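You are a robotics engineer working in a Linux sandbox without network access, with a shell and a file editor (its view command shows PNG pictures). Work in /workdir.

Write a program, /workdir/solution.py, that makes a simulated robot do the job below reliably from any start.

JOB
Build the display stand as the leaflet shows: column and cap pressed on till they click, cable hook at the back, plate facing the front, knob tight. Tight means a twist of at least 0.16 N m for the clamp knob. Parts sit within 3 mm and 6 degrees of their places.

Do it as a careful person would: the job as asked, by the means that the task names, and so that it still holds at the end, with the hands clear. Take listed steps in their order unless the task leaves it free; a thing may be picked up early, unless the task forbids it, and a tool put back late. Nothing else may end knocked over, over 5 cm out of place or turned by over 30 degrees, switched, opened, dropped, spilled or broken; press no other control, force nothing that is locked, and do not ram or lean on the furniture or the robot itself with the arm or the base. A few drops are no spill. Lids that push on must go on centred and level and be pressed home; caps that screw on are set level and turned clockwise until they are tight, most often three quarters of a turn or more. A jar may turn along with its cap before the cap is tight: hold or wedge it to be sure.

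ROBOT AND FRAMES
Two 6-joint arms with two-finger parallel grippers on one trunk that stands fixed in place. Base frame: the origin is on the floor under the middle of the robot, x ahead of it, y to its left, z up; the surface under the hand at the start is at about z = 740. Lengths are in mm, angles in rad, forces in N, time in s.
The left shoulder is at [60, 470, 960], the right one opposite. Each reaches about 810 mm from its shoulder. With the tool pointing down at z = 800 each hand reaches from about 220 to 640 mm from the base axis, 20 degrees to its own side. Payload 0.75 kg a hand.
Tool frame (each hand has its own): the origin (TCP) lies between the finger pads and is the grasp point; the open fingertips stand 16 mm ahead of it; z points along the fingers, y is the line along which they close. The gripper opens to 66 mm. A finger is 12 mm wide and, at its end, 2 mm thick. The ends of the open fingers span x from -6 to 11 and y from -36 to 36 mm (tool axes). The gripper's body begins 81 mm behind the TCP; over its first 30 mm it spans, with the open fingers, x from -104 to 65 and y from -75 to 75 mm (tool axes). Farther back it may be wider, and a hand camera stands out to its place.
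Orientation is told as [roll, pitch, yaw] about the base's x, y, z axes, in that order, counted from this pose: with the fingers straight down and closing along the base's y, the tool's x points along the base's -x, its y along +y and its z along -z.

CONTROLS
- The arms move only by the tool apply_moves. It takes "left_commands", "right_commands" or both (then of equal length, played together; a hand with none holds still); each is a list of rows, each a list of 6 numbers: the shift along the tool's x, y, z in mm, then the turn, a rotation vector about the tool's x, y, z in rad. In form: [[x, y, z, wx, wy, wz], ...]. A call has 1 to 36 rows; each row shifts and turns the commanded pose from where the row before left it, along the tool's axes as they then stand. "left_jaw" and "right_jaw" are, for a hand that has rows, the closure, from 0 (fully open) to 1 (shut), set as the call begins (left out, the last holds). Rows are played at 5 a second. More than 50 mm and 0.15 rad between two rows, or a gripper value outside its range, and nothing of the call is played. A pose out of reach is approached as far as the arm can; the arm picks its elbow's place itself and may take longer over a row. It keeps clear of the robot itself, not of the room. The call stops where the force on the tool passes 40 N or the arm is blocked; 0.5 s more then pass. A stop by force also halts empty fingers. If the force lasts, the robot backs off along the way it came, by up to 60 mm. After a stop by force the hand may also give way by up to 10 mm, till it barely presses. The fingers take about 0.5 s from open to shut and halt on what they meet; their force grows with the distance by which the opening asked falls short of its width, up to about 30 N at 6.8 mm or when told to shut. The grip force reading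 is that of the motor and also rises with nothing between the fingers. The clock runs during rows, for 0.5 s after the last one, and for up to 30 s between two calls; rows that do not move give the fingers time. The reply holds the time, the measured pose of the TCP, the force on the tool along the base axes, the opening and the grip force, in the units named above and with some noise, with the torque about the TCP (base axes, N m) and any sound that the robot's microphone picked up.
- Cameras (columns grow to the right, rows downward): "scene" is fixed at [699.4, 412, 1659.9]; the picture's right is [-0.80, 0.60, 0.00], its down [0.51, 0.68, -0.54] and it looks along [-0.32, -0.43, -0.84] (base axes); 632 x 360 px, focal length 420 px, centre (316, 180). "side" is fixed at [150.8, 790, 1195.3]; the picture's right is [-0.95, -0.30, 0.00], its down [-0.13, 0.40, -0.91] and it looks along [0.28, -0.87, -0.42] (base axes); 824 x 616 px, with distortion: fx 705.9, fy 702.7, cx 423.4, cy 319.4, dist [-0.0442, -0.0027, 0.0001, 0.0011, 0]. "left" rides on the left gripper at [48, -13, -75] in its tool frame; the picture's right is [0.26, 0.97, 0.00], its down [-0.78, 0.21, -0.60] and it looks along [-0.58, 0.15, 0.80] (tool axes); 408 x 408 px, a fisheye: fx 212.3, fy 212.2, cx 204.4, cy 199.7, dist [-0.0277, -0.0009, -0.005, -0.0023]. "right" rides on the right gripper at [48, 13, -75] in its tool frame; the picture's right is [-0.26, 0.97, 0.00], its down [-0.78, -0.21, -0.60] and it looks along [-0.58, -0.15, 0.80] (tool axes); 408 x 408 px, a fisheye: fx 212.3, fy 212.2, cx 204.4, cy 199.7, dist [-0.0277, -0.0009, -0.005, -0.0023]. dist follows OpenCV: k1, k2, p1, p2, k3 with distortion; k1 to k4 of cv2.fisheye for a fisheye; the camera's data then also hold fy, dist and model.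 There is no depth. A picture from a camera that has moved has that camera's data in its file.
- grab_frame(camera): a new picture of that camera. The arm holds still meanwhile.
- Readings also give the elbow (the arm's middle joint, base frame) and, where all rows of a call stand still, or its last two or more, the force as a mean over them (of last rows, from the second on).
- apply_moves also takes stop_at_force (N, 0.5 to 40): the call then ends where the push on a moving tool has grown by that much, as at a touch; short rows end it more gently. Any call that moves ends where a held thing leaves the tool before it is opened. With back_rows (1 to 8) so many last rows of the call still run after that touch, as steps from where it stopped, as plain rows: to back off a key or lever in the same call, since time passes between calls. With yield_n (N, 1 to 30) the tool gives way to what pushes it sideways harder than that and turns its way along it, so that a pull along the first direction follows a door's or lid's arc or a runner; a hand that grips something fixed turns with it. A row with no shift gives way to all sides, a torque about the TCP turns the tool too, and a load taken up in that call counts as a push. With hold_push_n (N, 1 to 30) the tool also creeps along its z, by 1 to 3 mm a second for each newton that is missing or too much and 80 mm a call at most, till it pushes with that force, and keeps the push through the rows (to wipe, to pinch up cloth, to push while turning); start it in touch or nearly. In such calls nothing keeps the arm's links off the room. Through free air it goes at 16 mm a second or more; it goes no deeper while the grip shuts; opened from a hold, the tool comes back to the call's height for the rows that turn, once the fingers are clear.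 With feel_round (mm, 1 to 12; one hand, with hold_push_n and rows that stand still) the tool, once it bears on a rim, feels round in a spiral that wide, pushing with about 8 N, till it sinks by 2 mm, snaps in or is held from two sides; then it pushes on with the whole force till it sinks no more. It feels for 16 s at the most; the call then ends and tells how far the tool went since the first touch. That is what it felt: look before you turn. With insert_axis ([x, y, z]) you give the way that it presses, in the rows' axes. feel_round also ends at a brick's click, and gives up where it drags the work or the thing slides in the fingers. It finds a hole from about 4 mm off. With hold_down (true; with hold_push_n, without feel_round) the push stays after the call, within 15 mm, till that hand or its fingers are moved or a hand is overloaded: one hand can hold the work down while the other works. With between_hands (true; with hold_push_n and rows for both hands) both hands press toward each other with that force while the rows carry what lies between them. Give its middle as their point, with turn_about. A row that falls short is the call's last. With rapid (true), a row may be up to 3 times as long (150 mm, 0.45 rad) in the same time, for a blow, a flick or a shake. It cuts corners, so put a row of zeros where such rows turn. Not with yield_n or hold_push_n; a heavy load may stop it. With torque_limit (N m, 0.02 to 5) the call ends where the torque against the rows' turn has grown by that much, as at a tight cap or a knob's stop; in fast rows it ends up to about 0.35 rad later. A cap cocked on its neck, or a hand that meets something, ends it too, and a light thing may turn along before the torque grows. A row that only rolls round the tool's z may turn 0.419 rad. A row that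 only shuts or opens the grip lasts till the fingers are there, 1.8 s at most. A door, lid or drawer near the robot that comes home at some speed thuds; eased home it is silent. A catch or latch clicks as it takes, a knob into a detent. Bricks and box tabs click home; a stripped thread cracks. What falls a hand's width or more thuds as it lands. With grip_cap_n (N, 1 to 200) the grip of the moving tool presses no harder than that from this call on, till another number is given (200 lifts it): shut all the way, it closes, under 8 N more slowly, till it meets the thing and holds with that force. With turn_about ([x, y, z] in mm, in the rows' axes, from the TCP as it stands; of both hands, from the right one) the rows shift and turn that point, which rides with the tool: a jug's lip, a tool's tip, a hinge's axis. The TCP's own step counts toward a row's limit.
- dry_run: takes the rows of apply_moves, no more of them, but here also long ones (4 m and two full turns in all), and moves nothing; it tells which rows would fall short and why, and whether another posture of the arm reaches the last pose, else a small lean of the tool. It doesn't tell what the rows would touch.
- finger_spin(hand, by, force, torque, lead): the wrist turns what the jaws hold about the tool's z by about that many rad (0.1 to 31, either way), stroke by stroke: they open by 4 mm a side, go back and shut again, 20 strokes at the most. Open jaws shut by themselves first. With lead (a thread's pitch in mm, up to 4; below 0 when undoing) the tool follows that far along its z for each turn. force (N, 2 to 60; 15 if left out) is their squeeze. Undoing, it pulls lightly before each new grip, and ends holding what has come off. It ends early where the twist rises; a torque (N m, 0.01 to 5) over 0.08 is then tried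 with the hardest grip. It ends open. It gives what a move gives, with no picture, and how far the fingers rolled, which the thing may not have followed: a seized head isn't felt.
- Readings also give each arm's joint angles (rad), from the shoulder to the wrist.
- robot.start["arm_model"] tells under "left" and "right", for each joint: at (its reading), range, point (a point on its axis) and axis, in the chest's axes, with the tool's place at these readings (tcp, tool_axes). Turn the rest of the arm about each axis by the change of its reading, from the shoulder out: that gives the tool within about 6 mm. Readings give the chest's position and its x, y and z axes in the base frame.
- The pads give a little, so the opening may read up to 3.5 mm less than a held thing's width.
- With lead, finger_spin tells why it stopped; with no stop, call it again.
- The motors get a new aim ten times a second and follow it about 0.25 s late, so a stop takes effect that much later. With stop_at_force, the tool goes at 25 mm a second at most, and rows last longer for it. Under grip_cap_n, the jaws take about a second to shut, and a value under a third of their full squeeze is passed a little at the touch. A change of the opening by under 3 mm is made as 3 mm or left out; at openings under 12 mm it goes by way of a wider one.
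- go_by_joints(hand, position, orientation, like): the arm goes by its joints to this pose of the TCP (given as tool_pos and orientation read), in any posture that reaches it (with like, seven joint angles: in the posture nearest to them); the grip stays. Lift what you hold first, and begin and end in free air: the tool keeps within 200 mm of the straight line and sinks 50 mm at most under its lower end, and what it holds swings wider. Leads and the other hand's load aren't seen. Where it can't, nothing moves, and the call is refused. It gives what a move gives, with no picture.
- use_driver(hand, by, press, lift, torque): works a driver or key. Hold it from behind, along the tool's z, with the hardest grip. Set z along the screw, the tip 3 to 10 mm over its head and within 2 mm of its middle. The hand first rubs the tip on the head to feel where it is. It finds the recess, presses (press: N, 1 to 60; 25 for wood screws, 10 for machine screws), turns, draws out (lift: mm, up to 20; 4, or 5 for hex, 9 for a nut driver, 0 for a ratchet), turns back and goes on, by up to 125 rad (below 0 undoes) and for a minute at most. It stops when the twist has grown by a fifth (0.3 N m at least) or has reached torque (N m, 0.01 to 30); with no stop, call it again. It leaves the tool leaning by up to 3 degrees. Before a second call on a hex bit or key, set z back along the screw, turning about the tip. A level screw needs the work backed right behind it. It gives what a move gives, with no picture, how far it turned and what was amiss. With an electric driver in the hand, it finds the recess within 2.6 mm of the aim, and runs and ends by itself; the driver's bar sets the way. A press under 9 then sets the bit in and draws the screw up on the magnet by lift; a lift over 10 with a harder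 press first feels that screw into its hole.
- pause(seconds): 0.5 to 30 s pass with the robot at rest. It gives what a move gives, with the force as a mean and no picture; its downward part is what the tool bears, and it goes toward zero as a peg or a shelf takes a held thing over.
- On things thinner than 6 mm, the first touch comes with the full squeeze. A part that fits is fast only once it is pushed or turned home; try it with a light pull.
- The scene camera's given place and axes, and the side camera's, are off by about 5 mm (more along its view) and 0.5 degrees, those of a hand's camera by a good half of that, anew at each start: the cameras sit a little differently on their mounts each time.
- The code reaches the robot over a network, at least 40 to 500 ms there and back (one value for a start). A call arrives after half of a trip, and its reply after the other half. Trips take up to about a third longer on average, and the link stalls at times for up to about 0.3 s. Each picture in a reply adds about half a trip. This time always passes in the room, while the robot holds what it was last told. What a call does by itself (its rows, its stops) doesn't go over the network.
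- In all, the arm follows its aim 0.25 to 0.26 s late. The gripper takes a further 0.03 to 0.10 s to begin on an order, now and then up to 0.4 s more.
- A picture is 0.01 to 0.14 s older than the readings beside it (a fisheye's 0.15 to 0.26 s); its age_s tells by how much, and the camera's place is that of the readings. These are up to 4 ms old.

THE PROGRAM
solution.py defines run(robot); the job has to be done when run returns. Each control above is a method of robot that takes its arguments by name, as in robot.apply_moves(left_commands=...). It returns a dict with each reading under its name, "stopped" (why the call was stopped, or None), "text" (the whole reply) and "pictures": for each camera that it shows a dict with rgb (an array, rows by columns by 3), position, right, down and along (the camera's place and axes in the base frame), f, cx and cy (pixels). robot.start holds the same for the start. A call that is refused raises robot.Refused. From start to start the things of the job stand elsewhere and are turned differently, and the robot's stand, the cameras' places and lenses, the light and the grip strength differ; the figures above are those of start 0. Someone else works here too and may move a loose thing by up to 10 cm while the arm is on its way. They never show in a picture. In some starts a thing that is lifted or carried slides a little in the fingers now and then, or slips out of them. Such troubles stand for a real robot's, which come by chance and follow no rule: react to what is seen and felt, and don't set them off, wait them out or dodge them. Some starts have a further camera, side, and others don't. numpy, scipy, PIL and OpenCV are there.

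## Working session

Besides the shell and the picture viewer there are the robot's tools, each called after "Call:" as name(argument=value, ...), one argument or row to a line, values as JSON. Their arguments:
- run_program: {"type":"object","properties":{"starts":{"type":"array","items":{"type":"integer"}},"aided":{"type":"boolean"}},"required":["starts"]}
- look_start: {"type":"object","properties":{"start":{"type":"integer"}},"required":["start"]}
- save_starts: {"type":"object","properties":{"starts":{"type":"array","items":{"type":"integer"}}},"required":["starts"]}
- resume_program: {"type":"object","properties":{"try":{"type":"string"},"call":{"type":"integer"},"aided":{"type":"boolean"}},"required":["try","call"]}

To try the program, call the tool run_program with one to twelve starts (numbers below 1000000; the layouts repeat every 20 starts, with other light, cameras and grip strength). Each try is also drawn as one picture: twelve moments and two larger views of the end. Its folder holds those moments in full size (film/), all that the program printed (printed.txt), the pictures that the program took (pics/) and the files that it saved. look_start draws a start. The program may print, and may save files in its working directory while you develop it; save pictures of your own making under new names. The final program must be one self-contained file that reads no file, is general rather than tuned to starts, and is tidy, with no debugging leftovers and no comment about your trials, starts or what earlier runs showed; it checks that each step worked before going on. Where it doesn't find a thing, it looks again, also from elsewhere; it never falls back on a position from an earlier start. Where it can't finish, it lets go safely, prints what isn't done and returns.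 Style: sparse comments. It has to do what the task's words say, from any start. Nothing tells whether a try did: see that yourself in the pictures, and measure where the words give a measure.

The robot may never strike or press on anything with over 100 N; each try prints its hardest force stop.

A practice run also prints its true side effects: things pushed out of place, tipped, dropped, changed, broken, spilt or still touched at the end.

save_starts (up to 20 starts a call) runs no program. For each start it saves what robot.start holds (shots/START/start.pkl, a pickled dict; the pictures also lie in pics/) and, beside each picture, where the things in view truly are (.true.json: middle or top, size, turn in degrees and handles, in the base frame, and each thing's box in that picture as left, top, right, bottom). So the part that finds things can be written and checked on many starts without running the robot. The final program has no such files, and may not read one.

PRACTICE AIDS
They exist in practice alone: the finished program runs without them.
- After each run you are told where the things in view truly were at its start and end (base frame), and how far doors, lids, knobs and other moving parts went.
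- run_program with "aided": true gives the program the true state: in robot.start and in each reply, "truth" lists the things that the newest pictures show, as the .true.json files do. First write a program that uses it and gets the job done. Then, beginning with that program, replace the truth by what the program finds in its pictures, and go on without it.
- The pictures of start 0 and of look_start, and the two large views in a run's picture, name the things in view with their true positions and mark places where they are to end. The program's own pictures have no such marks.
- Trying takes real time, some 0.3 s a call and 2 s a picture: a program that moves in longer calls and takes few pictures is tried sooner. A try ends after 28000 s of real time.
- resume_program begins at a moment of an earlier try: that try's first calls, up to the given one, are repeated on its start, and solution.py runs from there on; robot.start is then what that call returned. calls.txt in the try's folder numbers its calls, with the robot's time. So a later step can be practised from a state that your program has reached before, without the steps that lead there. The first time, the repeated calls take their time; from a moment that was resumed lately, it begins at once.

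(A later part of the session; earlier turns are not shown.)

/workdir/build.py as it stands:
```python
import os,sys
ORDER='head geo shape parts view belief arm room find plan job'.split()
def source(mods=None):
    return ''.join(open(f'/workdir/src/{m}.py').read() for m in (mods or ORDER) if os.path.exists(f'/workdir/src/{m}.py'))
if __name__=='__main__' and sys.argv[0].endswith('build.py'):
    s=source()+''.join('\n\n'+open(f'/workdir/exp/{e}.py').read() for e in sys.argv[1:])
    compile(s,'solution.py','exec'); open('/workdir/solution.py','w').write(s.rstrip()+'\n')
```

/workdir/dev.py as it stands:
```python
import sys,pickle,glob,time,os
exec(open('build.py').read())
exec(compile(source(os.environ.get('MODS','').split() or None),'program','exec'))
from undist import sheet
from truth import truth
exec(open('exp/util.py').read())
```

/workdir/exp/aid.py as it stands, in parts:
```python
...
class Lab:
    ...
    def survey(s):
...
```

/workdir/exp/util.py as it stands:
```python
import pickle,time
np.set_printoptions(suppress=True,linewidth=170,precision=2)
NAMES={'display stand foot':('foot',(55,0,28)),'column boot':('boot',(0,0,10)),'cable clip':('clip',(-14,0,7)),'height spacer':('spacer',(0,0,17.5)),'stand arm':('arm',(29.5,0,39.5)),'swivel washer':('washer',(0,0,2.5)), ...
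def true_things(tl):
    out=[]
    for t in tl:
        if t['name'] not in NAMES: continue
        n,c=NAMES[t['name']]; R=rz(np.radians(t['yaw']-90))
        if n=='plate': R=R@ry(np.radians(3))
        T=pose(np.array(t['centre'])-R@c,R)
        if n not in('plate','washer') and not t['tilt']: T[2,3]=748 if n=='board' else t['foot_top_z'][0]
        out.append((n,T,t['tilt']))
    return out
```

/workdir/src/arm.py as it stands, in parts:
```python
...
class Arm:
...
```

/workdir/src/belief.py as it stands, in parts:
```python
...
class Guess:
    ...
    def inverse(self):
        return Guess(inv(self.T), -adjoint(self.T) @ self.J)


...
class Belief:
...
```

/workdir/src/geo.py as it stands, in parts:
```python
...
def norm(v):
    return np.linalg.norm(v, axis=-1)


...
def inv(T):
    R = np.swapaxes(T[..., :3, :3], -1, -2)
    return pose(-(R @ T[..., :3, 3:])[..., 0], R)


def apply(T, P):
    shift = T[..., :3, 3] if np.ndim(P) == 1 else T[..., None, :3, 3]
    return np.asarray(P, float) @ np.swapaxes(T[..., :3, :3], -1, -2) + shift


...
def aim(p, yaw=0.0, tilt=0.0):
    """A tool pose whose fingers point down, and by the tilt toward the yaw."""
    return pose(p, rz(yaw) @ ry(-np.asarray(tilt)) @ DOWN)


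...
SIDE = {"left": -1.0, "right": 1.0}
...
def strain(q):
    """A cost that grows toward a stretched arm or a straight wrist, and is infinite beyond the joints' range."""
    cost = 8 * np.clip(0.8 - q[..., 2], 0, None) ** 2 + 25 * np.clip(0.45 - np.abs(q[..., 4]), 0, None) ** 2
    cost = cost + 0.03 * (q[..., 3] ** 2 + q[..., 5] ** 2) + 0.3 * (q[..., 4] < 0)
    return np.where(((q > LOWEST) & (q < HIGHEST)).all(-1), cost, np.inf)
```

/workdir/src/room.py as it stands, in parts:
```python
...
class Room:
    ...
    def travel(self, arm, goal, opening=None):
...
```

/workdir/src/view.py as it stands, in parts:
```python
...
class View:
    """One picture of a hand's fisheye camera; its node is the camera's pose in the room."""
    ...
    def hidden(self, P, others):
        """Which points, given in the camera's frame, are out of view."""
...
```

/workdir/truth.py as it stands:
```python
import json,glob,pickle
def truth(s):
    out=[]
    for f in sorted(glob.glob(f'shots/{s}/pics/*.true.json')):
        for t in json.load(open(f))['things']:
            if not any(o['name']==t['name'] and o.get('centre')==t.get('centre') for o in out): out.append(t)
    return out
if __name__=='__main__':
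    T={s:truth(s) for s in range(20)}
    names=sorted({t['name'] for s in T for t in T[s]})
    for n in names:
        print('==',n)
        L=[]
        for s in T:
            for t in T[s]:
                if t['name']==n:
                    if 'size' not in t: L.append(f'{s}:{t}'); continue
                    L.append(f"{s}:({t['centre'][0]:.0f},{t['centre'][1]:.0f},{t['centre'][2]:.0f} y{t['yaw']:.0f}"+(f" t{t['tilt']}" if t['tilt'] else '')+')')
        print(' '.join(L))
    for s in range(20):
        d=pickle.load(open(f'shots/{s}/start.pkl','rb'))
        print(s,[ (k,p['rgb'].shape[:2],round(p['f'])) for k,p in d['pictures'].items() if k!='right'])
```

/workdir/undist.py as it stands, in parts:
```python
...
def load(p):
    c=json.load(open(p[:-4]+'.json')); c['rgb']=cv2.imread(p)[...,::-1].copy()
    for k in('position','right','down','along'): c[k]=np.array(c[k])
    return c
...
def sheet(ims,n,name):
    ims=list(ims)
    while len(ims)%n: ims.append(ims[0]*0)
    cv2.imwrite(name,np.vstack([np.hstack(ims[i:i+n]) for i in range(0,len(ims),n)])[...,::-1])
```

```bash
cd /workdir; cut -c1-190 runs/018*/printed.txt
```

```text
   true [('plate', [401.0, -101.0, 917.0], -5.0, 4), (' knob', [402.0, -84.0, 947.0], 77.0, 1)]
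off [ 1.37 -0.57  0.36]
39.6
  0 -1.2 -1.201 [-0.01, 0.05, -0.02] [-2.1 -3.2 -1.6] 28.8 28.8
  0 0 -0.002 [0.17, 0.22, 0.02] [-1.3 -2.6 -1. ] 28.8 28.8
  0 1.2 1.197 [0.13, 0.19, 0.07] [1.7 0.5 2.9] 28.8 28.6
  0 2.4 2.398 [0.25, -0.14, -0.04] [-1.4 -1.2 -0.2] 28.8 28.6
   true [(' foot', [402.0, -68.0, 776.0], -7.0, 0), ('plate', [400.0, -100.0, 918.0], -5.0, 3), (' knob', [402.0, -83.0, 947.0], 24.0, 0)]
39.6
  1 -1.2 -1.201 [-0.11, 0.14, 0.01] [1.9 1.4 1.2] 29.0 28.8
  1 0 -0.003 [0.07, 0.21, 0.11] [-2.1 -2.3  1.1] 29.0 28.8
  1 1.2 1.201 [0.3, 0.04, -0.07] [-1.7 -0.9 -0.8] 29.0 28.8
  1 2.4 2.398 [0.11, 0.03, -0.02] [2.3 1.6 0.4] 29.0 28.8
   true [(' foot', [402.0, -68.0, 776.0], -7.0, 0), ('plate', [400.0, -101.0, 918.0], -6.0, 3), (' knob', [401.0, -84.0, 945.0], 113.0, 0)]
39.6
  2 -1.2 -1.204 [0.08, 0.04, 0.05] [ 0.4 -1.2  0.2] 29.0 28.8
  2 0 0.0 [0.16, 0.14, 0.02] [-1.6 -3.  -0.6] 29.0 28.8
  2 1.2 1.194 [0.15, 0.19, 0.03] [3.  2.5 2.3] 29.0 28.8
  2 2.4 2.395 [0.16, -0.13, 0.0] [-2.8 -2.2  0.8] 29.0 28.8
   true [(' foot', [402.0, -68.0, 776.0], -7.0, 0), ('plate', [398.0, -100.0, 919.0], -7.0, 3), (' knob', [400.0, -83.0, 945.0], -157.0, 0)]
39.6
  3 -1.2 -1.204 [-0.04, 0.13, 0.03] [-0.1  0.3  0.8] 29.0 29.0
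  3 0 -0.003 [0.09, 0.26, 0.03] [0.8 1.2 1. ] 29.0 28.8
  3 1.2 1.192 [0.26, -0.12, -0.02] [-1.3 -1.1 -0.8] 29.0 28.8
  3 2.4 2.395 [0.17, -0.17, -0.05] [-1.  -1.2 -0.7] 29.0 28.8
   true [(' foot', [402.0, -68.0, 776.0], -7.0, 0), ('plate', [398.0, -100.0, 918.0], -9.0, 3), (' knob', [401.0, -83.0, 944.0], -68.0, 0)]
39.8
  4 -1.2 -1.203 [0.0, 0.05, 0.03] [-2.7 -2.4  1.2] 29.3 29.0
  4 0 -0.01 [0.07, 0.19, 0.09] [1.1 1.  0.9] 29.3 28.8
  4 1.2 1.194 [0.14, 0.14, 0.06] [ 0.1  0.9 -0.9] 29.3 28.8
  4 2.4 2.395 [0.23, -0.02, 0.07] [-1.7 -0.8  0.1] 29.3 28.8
   true [(' foot', [402.0, -68.0, 776.0], -7.0, 0), ('plate', [397.0, -100.0, 919.0], -11.0, 3), (' knob', [400.0, -83.0, 943.0], 22.0, 0)]
39.8
  5 -1.2 -1.203 [0.0, 0.07, 0.09] [-1.4 -1.6  0.8] 28.8 28.8
  5 0 -0.003 [0.01, 0.1, 0.01] [-0.1  0.5 -0.3] 28.8 28.8
  5 1.2 1.196 [0.2, 0.06, 0.05] [ 1.4  1.4 -1. ] 28.8 28.8
  5 2.4 2.393 [0.11, 0.04, 0.07] [3.6 5.3 0.2] 28.8 28.8
   true [(' foot', [402.0, -68.0, 776.0], -7.0, 0), ('plate', [397.0, -100.0, 919.0], -13.0, 3), (' knob', [400.0, -83.0, 942.0], 112.0, 0)]
39.8
  6 -1.2 -1.208 [-0.03, 0.06, 0.06] [-1.5 -2.9  0.2] 29.0 29.0
  6 0 -0.005 [0.1, 0.12, 0.06] [-1.5 -2.2 -0.9] 29.0 28.8
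  6 1.2 1.197 [0.23, 0.11, 0.08] [-3.  -3.7  1.4] 29.0 28.8
  6 2.4 2.396 [-0.01, 0.02, -0.03] [-0.6  0.8  0.1] 29.0 28.8
   true [(' foot', [402.0, -68.0, 776.0], -7.0, 0), ('plate', [396.0, -99.0, 919.0], -16.0, 2), (' knob', [400.0, -83.0, 941.0], -158.0, 0)]
39.8
  7 -1.2 -1.203 [-0.03, 0.12, 0.02] [ 1.3 -0.2  0.4] 29.0 29.0
   >> apply_moves stopped in row 8 (right hand): the torque grew by the amount asked; the commanded pose is now the measured one
  7 0 -0.216 [0.08, -0.04, -0.15] [ 0.3 -0.2 -0.7] 29.0 28.6
   true [(' foot', [402.0, -68.0, 776.0], -7.0, 0), ('plate', [397.0, -99.0, 918.0], -18.0, 2), (' knob', [401.0, -83.0, 940.0], 84.0, 0)]
 more -0.093 [-0.07, 0.11, 0.32] [0.9 0.6 2.1] 28.6
   true [(' foot', [402.0, -68.0, 776.0], -7.0, 0), ('plate', [394.0, -99.0, 918.0], -20.0, 1), (' knob', [400.0, -83.0, 940.0], 77.0, 0)]
 more 0.016 [-0.11, 0.06, 0.57] [0.6 0.9 2.9] 29.0
   true [(' foot', [402.0, -68.0, 776.0], -7.0, 0), ('plate', [394.0, -99.0, 918.0], -21.0, 1), (' knob', [399.0, -82.0, 940.0], 77.0, 0)]
 more 0.124 [0.07, -0.02, 0.58] [-3.5 -5.   0.3] 29.8
   true [(' foot', [402.0, -68.0, 776.0], -7.0, 0), ('plate', [394.0, -99.0, 919.0], -21.0, 1), (' knob', [399.0, -82.0, 941.0], 77.0, 0)]
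 more 0.236 [0.01, 0.0, 0.51] [-4.6 -6.1  0.3] 30.2
   true [(' foot', [402.0, -68.0, 776.0], -7.0, 0), ('plate', [394.0, -99.0, 919.0], -21.0, 1), (' knob', [399.0, -82.0, 941.0], 77.0, 0)]
 more 0.358 [0.05, 0.15, 0.11] [-5.  -5.9 -1. ] 29.0
   true [(' foot', [402.0, -68.0, 776.0], -7.0, 0), ('plate', [397.0, -99.0, 919.0], -19.0, 1), (' knob', [402.0, -82.0, 941.0], 79.0, 0)]
 more 0.473 [0.03, 0.0, 0.32] [-4.9 -5.9  1.2] 28.1
   true [(' foot', [402.0, -67.0, 776.0], -7.0, 0), ('plate', [398.0, -99.0, 919.0], -19.0, 1), (' knob', [403.0, -82.0, 941.0], 79.0, 1)]
   true [(' foot', [402.0, -67.0, 776.0], -7.0, 0), ('plate', [396.0, -100.0, 916.0], -19.0, 3), (' knob', [401.0, -85.0, 939.0], 79.0, 2)]
```

```bash
cd /workdir
cat > exp/e15.py <<'EOF'
import pickle
def run(robot):
    b=Belief(); room=Room(); L,R=[Arm(robot,b,h) for h in SIDE]; L.partner,R.partner=R,L
    log=[]
    def shot(a):
        r=robot.grab_frame(camera=a.name); log.append((a.name,a.reply,r))
    def go(a,x,y,z,yaw,tilt):
        g=SIDE[a.name]; room.travel(a,inverse(a.name,aim([x,-y*g,z],yaw*g,tilt)))
    for a in (L,R): go(a,290,340,1020,0,0); shot(a)
    for a in (L,R):
        for v in ((330,160,1030,0,0),(360,60,1020,0.7,0),(480,150,1010,0.4,0.3),(470,330,1000,-0.3,0.2),(340,330,1000,0.9,-0.1)):
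            go(a,*v); shot(a)
    pickle.dump((robot.start,log),open('survey.pkl','wb'))
EOF
python3 build.py e15
```

```text
(no output)
```

Call:
run_program(
  starts=[20,21,22,23,24,25,26,27,28,29],
  aided=true,
)

```text
start 20: the program ran to its end; ended at 38 s after 24 calls; force stops 0; side effects: none; picture: runs/019_start20/film.png
truly, at the start (base frame, mm): display stand foot middle [402.0, -68.0, 776.0], turned -7.0 degrees; column boot middle [535.0, 130.0, 758.0], turned -90.0 degrees; cable clip middle [433.0, 117.0, 755.0], turned -69.0 degrees; height spacer middle [416.0, 352.0, 757.0], turned 164.0 degrees; height spacer middle [306.0, 332.0, 757.0], turned -41.0 degrees; stand arm middle [398.0, -435.0, 779.0], turned -146.0 degrees; swivel washer middle [535.0, -325.0, 758.0], turned -90.0 degrees; mounting plate middle [512.0, -230.0, 799.0], turned -90.0 degrees; stand column middle [540.0, 230.0, 848.0], turned -90.0 degrees; clamp knob middle [437.0, -308.0, 756.0], turned 61.0 degrees; column cap middle [356.0, 153.0, 757.0], turned 5.0 degrees; cream parts board middle [445.0, -40.0, 774.0], turned -90.0 degrees; orange cloth middle [654.0, 427.0, 766.0], its own corners [[540.0, 469.0, 741.0], [680.0, 443.0, 741.0], [796.0, 349.0, 741.0], [598.0, 468.0, 800.0]], 19% lying open; display stand leaflet middle [715.0, -40.0, 873.0], turned -90.0 degrees
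truly, at the end (base frame, mm): display stand foot middle [402.0, -68.0, 776.0], turned -7.0 degrees; column boot middle [535.0, 130.0, 758.0], turned -90.0 degrees; cable clip middle [433.0, 117.0, 755.0], turned -69.0 degrees; height spacer middle [416.0, 352.0, 757.0], turned 164.0 degrees; height spacer middle [306.0, 332.0, 757.0], turned -41.0 degrees; stand arm middle [398.0, -435.0, 779.0], turned -146.0 degrees; swivel washer middle [535.0, -325.0, 758.0], turned -90.0 degrees; mounting plate middle [512.0, -230.0, 799.0], turned -90.0 degrees; stand column middle [540.0, 230.0, 848.0], turned -90.0 degrees; clamp knob middle [437.0, -308.0, 756.0], turned 61.0 degrees; column cap middle [356.0, 153.0, 757.0], turned 5.0 degrees; cream parts board middle [445.0, -40.0, 774.0], turned -90.0 degrees; orange cloth middle [654.0, 427.0, 766.0], its own corners [[540.0, 469.0, 741.0], [680.0, 443.0, 741.0], [796.0, 349.0, 741.0], [598.0, 468.0, 800.0]], 19% lying open

start 21: the program ran to its end; ended at 37 s after 24 calls; force stops 0; side effects: none; picture: runs/019_start21/film.png
truly, at the start (base frame, mm): display stand foot middle [402.0, -36.0, 776.0], turned 159.0 degrees; column boot middle [573.0, 154.0, 758.0], turned 176.0 degrees; cable clip middle [419.0, 148.0, 755.0], turned -154.0 degrees; height spacer middle [398.0, 343.0, 757.0], turned -59.0 degrees; height spacer middle [283.0, 275.0, 763.0], turned -68.0 degrees; stand arm middle [337.0, -371.0, 786.0], turned 28.0 degrees; swivel washer middle [535.0, -325.0, 758.0], turned -90.0 degrees; mounting plate middle [512.0, -230.0, 799.0], turned -90.0 degrees; stand column middle [540.0, 230.0, 848.0], turned -90.0 degrees; clamp knob middle [444.0, -345.0, 756.0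], turned -176.0 degrees; column cap middle [345.0, 130.0, 757.0], turned -90.0 degrees; cream parts board middle [445.0, -40.0, 774.0], turned -90.0 degrees; display stand leaflet middle [715.0, -40.0, 873.0], turned -90.0 degrees; orange cloth middle [654.0, 427.0, 766.0], its own corners [[540.0, 469.0, 741.0], [680.0, 443.0, 741.0], [796.0, 349.0, 741.0], [598.0, 468.0, 800.0]], 19% lying open
truly, at the end (base frame, mm): display stand foot middle [402.0, -36.0, 776.0], turned 159.0 degrees; column boot middle [573.0, 154.0, 758.0], turned 176.0 degrees; cable clip middle [419.0, 148.0, 755.0], turned -154.0 degrees; height spacer middle [398.0, 343.0, 757.0], turned -59.0 degrees; height spacer middle [283.0, 275.0, 763.0], turned -68.0 degrees; stand arm middle [337.0, -371.0, 786.0], turned 28.0 degrees; swivel washer middle [535.0, -325.0, 758.0], turned -90.0 degrees; mounting plate middle [512.0, -230.0, 799.0], turned -90.0 degrees; stand column middle [540.0, 230.0, 848.0], turned -90.0 degrees; clamp knob middle [444.0, -345.0, 756.0], turned -176.0 degrees; column cap middle [345.0, 130.0, 757.0], turned -90.0 degrees; orange cloth middle [654.0, 427.0, 766.0], its own corners [[540.0, 469.0, 741.0], [680.0, 443.0, 741.0], [796.0, 349.0, 741.0], [598.0, 468.0, 800.0]], 19% lying open; cream parts board middle [445.0, -40.0, 774.0], turned -90.0 degrees

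start 22: the program ran to its end; ended at 41 s after 24 calls; force stops 0; side effects: none; picture: runs/019_start22/film.png
truly, at the start (base frame, mm): display stand foot middle [445.0, -140.0, 776.0], turned -90.0 degrees; column boot middle [535.0, 30.0, 758.0], turned -90.0 degrees; cable clip middle [283.0, -87.0, 752.0], turned 151.0 degrees; height spacer middle [392.0, 251.0, 757.0], turned -73.0 degrees; height spacer middle [293.0, 194.0, 762.0], turned 73.0 degrees; stand arm middle [383.0, -373.0, 787.0], turned 167.0 degrees; swivel washer middle [535.0, -425.0, 758.0], turned -90.0 degrees; mounting plate middle [512.0, -330.0, 799.0], turned -90.0 degrees; stand column middle [551.0, 108.0, 766.0], turned -6.0 degrees; clamp knob middle [455.0, -425.0, 756.0], turned -90.0 degrees; column cap middle [388.0, 56.0, 757.0], turned 100.0 degrees; cream parts board middle [445.0, -140.0, 774.0], turned -90.0 degrees; display stand leaflet middle [715.0, -140.0, 873.0], turned -90.0 degrees
truly, at the end (base frame, mm): display stand foot middle [445.0, -140.0, 776.0], turned -90.0 degrees; column boot middle [535.0, 30.0, 758.0], turned -90.0 degrees; cable clip middle [283.0, -87.0, 752.0], turned 151.0 degrees; height spacer middle [392.0, 251.0, 757.0], turned -73.0 degrees; height spacer middle [293.0, 194.0, 762.0], turned 73.0 degrees; stand arm middle [383.0, -373.0, 787.0], turned 167.0 degrees; swivel washer middle [535.0, -425.0, 758.0], turned -90.0 degrees; mounting plate middle [512.0, -330.0, 799.0], turned -90.0 degrees; stand column middle [551.0, 108.0, 766.0], turned -6.0 degrees; clamp knob middle [455.0, -425.0, 756.0], turned -90.0 degrees; column cap middle [388.0, 56.0, 757.0], turned 100.0 degrees; cream parts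 board middle [445.0, -140.0, 774.0], turned -90.0 degrees; orange cloth middle [654.0, 327.0, 766.0], its own corners [[540.0, 369.0, 741.0], [680.0, 343.0, 741.0], [796.0, 249.0, 741.0], [598.0, 368.0, 800.0]], 19% lying open; display stand leaflet middle [715.0, -140.0, 873.0], turned -90.0 degrees

start 23: the program ran to its end; ended at 43 s after 24 calls; force stops 0; side effects: none; picture: runs/019_start23/film.png
truly, at the start (base frame, mm): display stand foot middle [413.0, -63.0, 776.0], turned -171.0 degrees; column boot middle [540.0, 102.0, 758.0], turned 171.0 degrees; cable clip middle [437.0, 148.0, 755.0], turned -81.0 degrees; height spacer middle [289.0, 279.0, 763.0], turned -97.0 degrees; height spacer middle [431.0, 270.0, 765.0], turned 49.0 degrees; stand arm middle [378.0, -419.0, 779.0], turned 86.0 degrees; swivel washer middle [535.0, -325.0, 758.0], turned -90.0 degrees; mounting plate middle [512.0, -230.0, 799.0], turned -90.0 degrees; stand column middle [526.0, 247.0, 766.0], turned 155.0 degrees; clamp knob middle [447.0, -293.0, 756.0], turned 14.0 degrees; column cap middle [332.0, 137.0, 757.0], turned -19.0 degrees; cream parts board middle [445.0, -40.0, 774.0], turned -90.0 degrees
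truly, at the end (base frame, mm): display stand foot middle [413.0, -63.0, 776.0], turned -171.0 degrees; column boot middle [540.0, 102.0, 758.0], turned 171.0 degrees; cable clip middle [437.0, 148.0, 755.0], turned -81.0 degrees; height spacer middle [289.0, 279.0, 763.0], turned -97.0 degrees; height spacer middle [431.0, 270.0, 765.0], turned 49.0 degrees; stand arm middle [378.0, -419.0, 779.0], turned 86.0 degrees; swivel washer middle [535.0, -325.0, 758.0], turned -90.0 degrees; mounting plate middle [512.0, -230.0, 799.0], turned -90.0 degrees; stand column middle [526.0, 247.0, 766.0], turned 155.0 degrees; clamp knob middle [447.0, -293.0, 756.0], turned 14.0 degrees; column cap middle [332.0, 137.0, 757.0], turned -19.0 degrees; cream parts board middle [445.0, -40.0, 774.0], turned -90.0 degrees; orange cloth middle [654.0, 427.0, 766.0], its own corners [[540.0, 469.0, 741.0], [680.0, 443.0, 741.0], [796.0, 349.0, 741.0], [598.0, 468.0, 800.0]], 19% lying open

start 24: the program ran to its end; ended at 39 s after 24 calls; force stops 0; side effects: none; picture: runs/019_start24/film.png
truly, at the start (base frame, mm): display stand foot middle [395.0, -11.0, 776.0], turned -174.0 degrees; column boot middle [549.0, 146.0, 758.0], turned 123.0 degrees; cable clip middle [439.0, 130.0, 755.0], turned -90.0 degrees; height spacer middle [429.0, 288.0, 764.0], turned 43.0 degrees; height spacer middle [308.0, 221.0, 765.0], turned -76.0 degrees; stand arm middle [333.0, -314.0, 787.0], turned 67.0 degrees; swivel washer middle [535.0, -325.0, 758.0], turned -90.0 degrees; mounting plate middle [512.0, -230.0, 799.0], turned -90.0 degrees; stand column middle [540.0, 230.0, 848.0], turned -90.0 degrees; clamp knob middle [455.0, -325.0, 756.0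], turned -90.0 degrees; column cap middle [345.0, 130.0, 757.0], turned -90.0 degrees; cream parts board middle [445.0, -40.0, 774.0], turned -90.0 degrees; orange cloth middle [654.0, 427.0, 766.0], its own corners [[540.0, 469.0, 741.0], [680.0, 443.0, 741.0], [796.0, 349.0, 741.0], [598.0, 468.0, 800.0]], 19% lying open; display stand leaflet middle [715.0, -38.0, 873.0], turned -90.0 degrees
truly, at the end (base frame, mm): display stand foot middle [395.0, -11.0, 776.0], turned -174.0 degrees; column boot middle [549.0, 146.0, 758.0], turned 123.0 degrees; cable clip middle [439.0, 130.0, 755.0], turned -90.0 degrees; height spacer middle [429.0, 288.0, 764.0], turned 43.0 degrees; height spacer middle [308.0, 221.0, 765.0], turned -76.0 degrees; stand arm middle [333.0, -314.0, 787.0], turned 67.0 degrees; swivel washer middle [535.0, -325.0, 758.0], turned -90.0 degrees; mounting plate middle [512.0, -230.0, 799.0], turned -90.0 degrees; stand column middle [540.0, 230.0, 848.0], turned -90.0 degrees; clamp knob middle [455.0, -325.0, 756.0], turned -90.0 degrees; column cap middle [345.0, 130.0, 757.0], turned -90.0 degrees; cream parts board middle [445.0, -40.0, 774.0], turned -90.0 degrees; orange cloth middle [654.0, 427.0, 766.0], its own corners [[540.0, 469.0, 741.0], [680.0, 443.0, 741.0], [796.0, 349.0, 741.0], [598.0, 468.0, 800.0]], 19% lying open

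start 25: the program ran to its end; ended at 44 s after 24 calls; force stops 0; side effects: none; picture: runs/019_start25/film.png
truly, at the start (base frame, mm): display stand foot middle [477.0, -9.0, 776.0], turned 116.0 degrees; column boot middle [300.0, -64.0, 758.0], turned 93.0 degrees; cable clip middle [296.0, 25.0, 756.0], turned -25.0 degrees; height spacer middle [432.0, 289.0, 765.0], turned -109.0 degrees; height spacer middle [342.0, 289.0, 765.0], turned -34.0 degrees; stand arm middle [351.0, -361.0, 786.0], turned -124.0 degrees; swivel washer middle [528.0, -314.0, 758.0], turned -91.0 degrees; mounting plate middle [507.0, -219.0, 799.0], turned -91.0 degrees; stand column middle [555.0, 210.0, 766.0], turned 4.0 degrees; clamp knob middle [448.0, -313.0, 756.0], turned -91.0 degrees; column cap middle [355.0, 167.0, 757.0], turned -133.0 degrees; cream parts board middle [443.0, -28.0, 774.0], turned -91.0 degrees
truly, at the end (base frame, mm): display stand foot middle [477.0, -9.0, 776.0], turned 116.0 degrees; column boot middle [300.0, -64.0, 758.0], turned 93.0 degrees; cable clip middle [296.0, 25.0, 756.0], turned -25.0 degrees; height spacer middle [432.0, 289.0, 765.0], turned -109.0 degrees; height spacer middle [342.0, 289.0, 765.0], turned -34.0 degrees; stand arm middle [351.0, -361.0, 786.0], turned -124.0 degrees; swivel washer middle [528.0, -314.0, 758.0], turned -91.0 degrees; mounting plate middle [507.0, -219.0, 799.0], turned -91.0 degrees; stand column middle [555.0, 210.0, 766.0], turned 4.0 degrees; clamp knob middle [448.0, -313.0, 756.0], turned -91.0 degrees; column cap middle [355.0, 167.0, 757.0], turned -133.0 degrees; orange cloth middle [654.0, 427.0, 766.0], its own corners [[540.0, 469.0, 741.0], [680.0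, 443.0, 741.0], [796.0, 349.0, 741.0], [598.0, 468.0, 800.0]], 19% lying open; cream parts board middle [443.0, -28.0, 774.0], turned -91.0 degrees

start 26: the program ran to its end; ended at 43 s after 24 calls; force stops 0; side effects: none; picture: runs/019_start26/film.png
truly, at the start (base frame, mm): display stand foot middle [396.0, -38.0, 776.0], turned -19.0 degrees; column boot middle [535.0, 130.0, 758.0], turned -90.0 degrees; cable clip middle [451.0, 174.0, 755.0], turned -164.0 degrees; height spacer middle [360.0, 217.0, 765.0], turned -84.0 degrees; height spacer middle [337.0, 291.0, 763.0], turned -18.0 degrees; stand arm middle [330.0, -333.0, 787.0], turned -152.0 degrees; swivel washer middle [535.0, -325.0, 758.0], turned -90.0 degrees; mounting plate middle [512.0, -230.0, 799.0], turned -90.0 degrees; stand column middle [540.0, 230.0, 848.0], turned -90.0 degrees; clamp knob middle [460.0, -316.0, 756.0], turned -23.0 degrees; column cap middle [355.0, 128.0, 757.0], turned -63.0 degrees; cream parts board middle [445.0, -40.0, 774.0], turned -90.0 degrees
truly, at the end (base frame, mm): display stand foot middle [396.0, -38.0, 776.0], turned -19.0 degrees; column boot middle [535.0, 130.0, 758.0], turned -90.0 degrees; cable clip middle [451.0, 174.0, 755.0], turned -164.0 degrees; height spacer middle [360.0, 217.0, 765.0], turned -84.0 degrees; height spacer middle [337.0, 291.0, 763.0], turned -18.0 degrees; stand arm middle [330.0, -333.0, 787.0], turned -152.0 degrees; swivel washer middle [535.0, -325.0, 758.0], turned -90.0 degrees; mounting plate middle [512.0, -230.0, 799.0], turned -90.0 degrees; stand column middle [540.0, 230.0, 848.0], turned -90.0 degrees; clamp knob middle [460.0, -316.0, 756.0], turned -23.0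 degrees; column cap middle [355.0, 128.0, 757.0], turned -63.0 degrees; cream parts board middle [445.0, -40.0, 774.0], turned -90.0 degrees; orange cloth middle [654.0, 427.0, 766.0], its own corners [[540.0, 469.0, 741.0], [680.0, 443.0, 741.0], [796.0, 349.0, 741.0], [598.0, 468.0, 800.0]], 19% lying open

start 27: the program ran to its end; ended at 41 s after 24 calls; force stops 0; side effects: none; picture: runs/019_start27/film.png
truly, at the start (base frame, mm): display stand foot middle [495.0, -140.0, 776.0], turned -90.0 degrees; column boot middle [585.0, 30.0, 758.0], turned -90.0 degrees; cable clip middle [476.0, 51.0, 755.0], turned -166.0 degrees; height spacer middle [331.0, 172.0, 763.0], turned 121.0 degrees; height spacer middle [473.0, 207.0, 761.0], turned 9.0 degrees; stand arm middle [378.0, -379.0, 787.0], turned 103.0 degrees; swivel washer middle [585.0, -425.0, 758.0], turned -90.0 degrees; mounting plate middle [562.0, -330.0, 799.0], turned -90.0 degrees; stand column middle [590.0, 130.0, 848.0], turned -90.0 degrees; clamp knob middle [517.0, -413.0, 756.0], turned -179.0 degrees; column cap middle [402.0, 14.0, 757.0], turned 25.0 degrees; cream parts board middle [495.0, -140.0, 774.0], turned -90.0 degrees; display stand leaflet middle [764.0, -149.0, 873.0], turned -88.0 degrees
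truly, at the end (base frame, mm): display stand foot middle [495.0, -140.0, 776.0], turned -90.0 degrees; column boot middle [585.0, 30.0, 758.0], turned -90.0 degrees; cable clip middle [476.0, 51.0, 755.0], turned -166.0 degrees; height spacer middle [331.0, 172.0, 763.0], turned 121.0 degrees; height spacer middle [473.0, 207.0, 761.0], turned 9.0 degrees; stand arm middle [378.0, -379.0, 787.0], turned 103.0 degrees; swivel washer middle [585.0, -425.0, 758.0], turned -90.0 degrees; mounting plate middle [562.0, -330.0, 799.0], turned -90.0 degrees; stand column middle [590.0, 130.0, 848.0], turned -90.0 degrees; clamp knob middle [517.0, -413.0, 756.0], turned -179.0 degrees; column cap middle [402.0, 14.0, 757.0], turned 25.0 degrees; cream parts board middle [495.0, -140.0, 774.0], turned -90.0 degrees; orange cloth middle [704.0, 327.0, 766.0], its own corners [[590.0, 369.0, 741.0], [730.0, 343.0, 741.0], [846.0, 249.0, 741.0], [648.0, 368.0, 800.0]], 19% lying open

start 28: the program ran to its end; ended at 42 s after 24 calls; force stops 0; side effects: none; picture: runs/019_start28/film.png
truly, at the start (base frame, mm): display stand foot middle [445.0, -40.0, 776.0], turned -90.0 degrees; column boot middle [535.0, 130.0, 758.0], turned -90.0 degrees; cable clip middle [439.0, 130.0, 755.0], turned -90.0 degrees; height spacer middle [422.0, 332.0, 757.0], turned 176.0 degrees; height spacer middle [327.0, 368.0, 757.0], turned 24.0 degrees; stand arm middle [277.0, -249.0, 785.0], turned 174.0 degrees; swivel washer middle [535.0, -325.0, 758.0], turned -90.0 degrees; mounting plate middle [512.0, -230.0, 799.0], turned -90.0 degrees; stand column middle [543.0, 195.0, 766.0], turned -4.0 degrees; clamp knob middle [455.0, -325.0, 756.0],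 turned -90.0 degrees; column cap middle [330.0, 165.0, 757.0], turned 48.0 degrees; cream parts board middle [445.0, -40.0, 774.0], turned -90.0 degrees; display stand leaflet middle [720.0, -66.0, 873.0], turned -90.0 degrees
truly, at the end (base frame, mm): display stand foot middle [445.0, -40.0, 776.0], turned -90.0 degrees; column boot middle [535.0, 130.0, 758.0], turned -90.0 degrees; cable clip middle [439.0, 130.0, 755.0], turned -90.0 degrees; height spacer middle [422.0, 332.0, 757.0], turned 176.0 degrees; height spacer middle [327.0, 368.0, 757.0], turned 24.0 degrees; stand arm middle [277.0, -249.0, 785.0], turned 174.0 degrees; swivel washer middle [535.0, -325.0, 758.0], turned -90.0 degrees; mounting plate middle [512.0, -230.0, 799.0], turned -90.0 degrees; stand column middle [543.0, 195.0, 766.0], turned -4.0 degrees; clamp knob middle [455.0, -325.0, 756.0], turned -90.0 degrees; column cap middle [330.0, 165.0, 757.0], turned 48.0 degrees; cream parts board middle [445.0, -40.0, 774.0], turned -90.0 degrees; orange cloth middle [654.0, 427.0, 766.0], its own corners [[540.0, 469.0, 741.0], [680.0, 443.0, 741.0], [796.0, 349.0, 741.0], [598.0, 468.0, 800.0]], 19% lying open

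start 29: the program ran to its end; ended at 48 s after 24 calls; force stops 0; side effects: none; picture: runs/019_start29/film.png
truly, at the start (base frame, mm): display stand foot middle [348.0, -93.0, 776.0], turned 88.0 degrees; column boot middle [357.0, 121.0, 758.0], turned 85.0 degrees; cable clip middle [518.0, -96.0, 755.0], turned -154.0 degrees; height spacer middle [361.0, 305.0, 757.0], turned -126.0 degrees; height spacer middle [395.0, 218.0, 765.0], turned 3.0 degrees; stand arm middle [322.0, -320.0, 787.0], turned 31.0 degrees; swivel washer middle [485.0, -375.0, 758.0], turned -90.0 degrees; mounting plate middle [462.0, -280.0, 799.0], turned -90.0 degrees; stand column middle [490.0, 180.0, 848.0], turned -90.0 degrees; clamp knob middle [405.0, -375.0, 756.0], turned -90.0 degrees; column cap middle [295.0, 80.0, 757.0], turned -90.0 degrees; cream parts board middle [395.0, -90.0, 774.0], turned -90.0 degrees; display stand leaflet middle [666.0, -70.0, 873.0], turned -90.0 degrees
truly, at the end (base frame, mm): display stand foot middle [348.0, -93.0, 776.0], turned 88.0 degrees; column boot middle [357.0, 121.0, 758.0], turned 85.0 degrees; cable clip middle [518.0, -96.0, 755.0], turned -154.0 degrees; height spacer middle [361.0, 305.0, 757.0], turned -126.0 degrees; height spacer middle [395.0, 218.0, 765.0], turned 3.0 degrees; stand arm middle [322.0, -320.0, 787.0], turned 31.0 degrees; swivel washer middle [485.0, -375.0, 758.0], turned -90.0 degrees; mounting plate middle [462.0, -280.0, 799.0], turned -90.0 degrees; stand column middle [490.0, 180.0, 848.0], turned -90.0 degrees; clamp knob middle [405.0, -375.0, 756.0], turned -90.0 degrees; column cap middle [295.0, 80.0, 757.0], turned -90.0 degrees; orange cloth middle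 [604.0, 377.0, 766.0], its own corners [[490.0, 419.0, 741.0], [630.0, 393.0, 741.0], [746.0, 299.0, 741.0], [548.0, 418.0, 800.0]], 19% lying open; cream parts board middle [395.0, -90.0, 774.0], turned -90.0 degrees; display stand leaflet middle [666.0, -70.0, 873.0], turned -90.0 degrees
```

```bash
cd /workdir && cat > t2.py <<'EOF'
exec(open('dev.py').read())
ims=[]
for s,idx in ((22,(0,2,4,6,7,10)),(25,(0,2,4,6,7,10))):
    st,log=pickle.load(open(f'runs/019_start{s}/survey.pkl','rb'))
    ims+=[log[i][2]['pictures'][log[i][0]]['rgb'] for i in idx]
print(log[0][2].keys(),log[0][2]['pictures']['left'].keys())
sheet(ims,4,'pics/a.png')
EOF
python3 t2.py
```

```text
dict_keys(['stopped', 'text', 'taken', 'truth', 'pictures']) dict_keys(['position', 'right', 'down', 'along', 'f', 'cx', 'cy', 'fy', 'dist', 'model', 'age_s', 'rgb'])
```

View /workdir/pics/a.png

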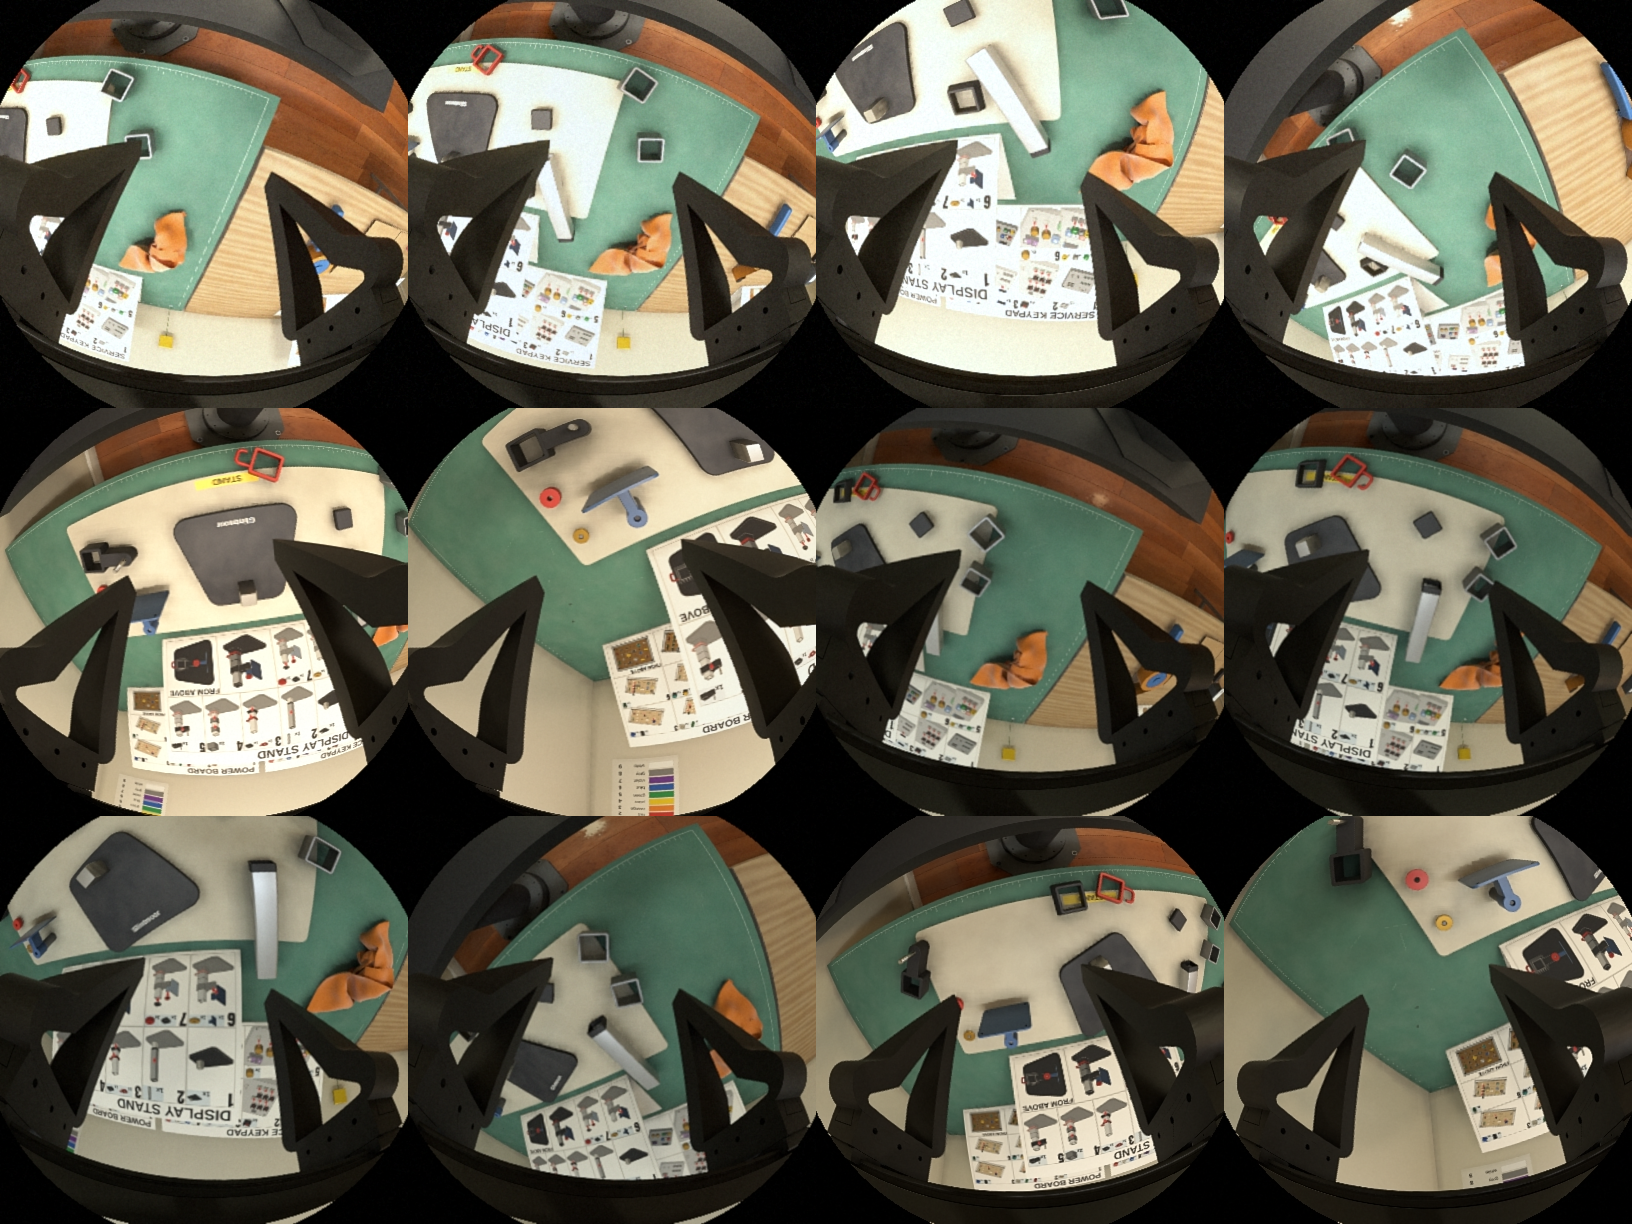

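```bash
cd /workdir && cat > t3.py <<'EOF'
exec(open('dev.py').read())
st,log=pickle.load(open('runs/019_start22/survey.pkl','rb'))
class Rb: start=st
b=Belief(); a=Arm(Rb,b,'left')
v=View(st['pictures']['left'],a.mount,a.mount.T,66)
X,Y=np.meshgrid(np.arange(240,740,25),np.arange(-100,480,25),indexing='ij'); P=np.c_[X.ravel(),Y.ravel(),np.full(X.size,755)]
def cover(x,y,z,yaw,tilt):
    G=aim([x,y,z],-yaw,tilt); q=inverse('left',G)
    if not strain(q)<0.6: return None
    C=G@a.mount.T; pc=apply(inv(C),P); ok=~v.hidden(pc,[])
    for d in ((25,0,0),(-25,0,0),(0,25,0),(0,-25,0)): ok&=~v.hidden(apply(inv(C),P+d),[])
    r=norm(pc); return ok*np.clip((330/r)**3,0,1)
C={}
for k in itertools.product((300,370,440,510,560),(40,110,180,250,330),(1005,),(-0.6,0,0.5,1.0),(-0.2,0,0.2,0.4)):
    c=cover(*k)
    if c is not None: C[k]=c
print(len(C))
tot=cover(290,340,1020,0,0); S=[]
f=lambda t:(1-np.exp(-t/0.9)).sum()
for it in range(15):
    if len(S)==5: k=S.pop(0); tot=tot-C[k]
    k=max(C,key=lambda k:f(tot+C[k])); S.append(k); tot=tot+C[k]
print(S); print(np.round(tot.reshape(X.shape)*3).astype(int))
EOF
python3 t3.py
```

```text
305
[(560, 330, 1005, -0.6, -0.2), (440, 40, 1005, 0.5, 0.2), (370, 110, 1005, 0.5, -0.2), (560, 180, 1005, 0, 0.2), (370, 40, 1005, 0.5, 0)]
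[[ 4  4  4  5  5  5  7  4  4  4  5  5  5  5  5  5  6  6  5  5  5  5  4  3]
 [ 4  4  5  5  6  7  7  7  7  7  7  7  7  7  7  5  6  6  6  5  5  5  4  4]
 [ 4  4  5  6  6  7  7  7  7  7  7  7  7  7  7  8  6  6  6  5  5  5  5  4]
 [ 5  5  6  6  6  7  7  7  7  8  7  7  7  7  7  8  8  7  6  6  5  5  5  4]
 [ 5  6  6  7  4  7  7  7  7  7  7  7  7  7  8  8  8  7  7  6  5  5  5  4]
 [ 5  6  6  7  7  7 10  7  7  7  7  7  7  5  6  8  8  7  7  7  5  5  5  4]
 [ 2  6  6  7  7  7 10 10 10 10  8  8  8  7  6  6  8  7  7  7  6  6  5  3]
 [ 3  3  6  6  7  9  9  8  8  8  8  8  9  9  8  6  8  7  7  7  6  6  5  3]
 [ 3  3  6  6  8  8  8  8  8  8  8 10  9  9  8 11 10 10  9  8  6  6  5  4]
 [ 3  5  5  7  7  8  8  8  8  8  9  9  9 10  9 12 12 11  9  8  8  7  7  5]
 [ 4  4  6  7  7  7  7  7  7  9 12 12 10  9  9 10 11 11 10  8  8  7  6  3]
 [ 4  5  6  8  9  9 10 10 11 10 10  9  9  9  9 10 10 10 10  9  7  7  4  3]
 [ 3  7  7  8  8  9  9 11  9  9  9  8  9  9 10 10  9  9  9  9  7  7  6  3]
 [ 6  6  7  7  8  8 10 10  9  9  9  7  7  9 10  9  9  8  8  8  8  6  6  5]
 [ 5  6  6  7  7  7  9  9  8  8  8  9  7  7  9  9  8  8  8  7  7  6  6  5]
 [ 5  5  6  6  6  7  8  9  8  8  8  8  7  8  7  8  8  8  7  7  6  6  5  5]
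 [ 4  5  5  5  6  7  8  8  5  6  7  7  6  7  7  4  5  7  7  6  6  5  5  5]
 [ 4  4  5  5  5  7  7  6  5  5  5  7  6  6  4  4  4  4  6  6  5  5  4  4]
 [ 4  4  4  4  5  6  6  3  5  5  5  5  6  4  4  3  3  3  5  4  5  5  4  4]
 [ 3  4  4  4  3  4  4  3  2  4  4  5  2  3  3  3  3  3  3  3  3  3  3  3]]
```

```bash
cd /workdir && sed -i 's/for v in ((330,160.*$/for v in ((360,110,1010,0.5,-0.2),(420,40,1010,0.7,0.15),(530,180,1010,0,0.2),(530,330,1010,-0.6,-0.2),(380,280,1010,0.9,-0.1)):/' exp/e15.py && python3 build.py e15
```

```text
(no output)
```

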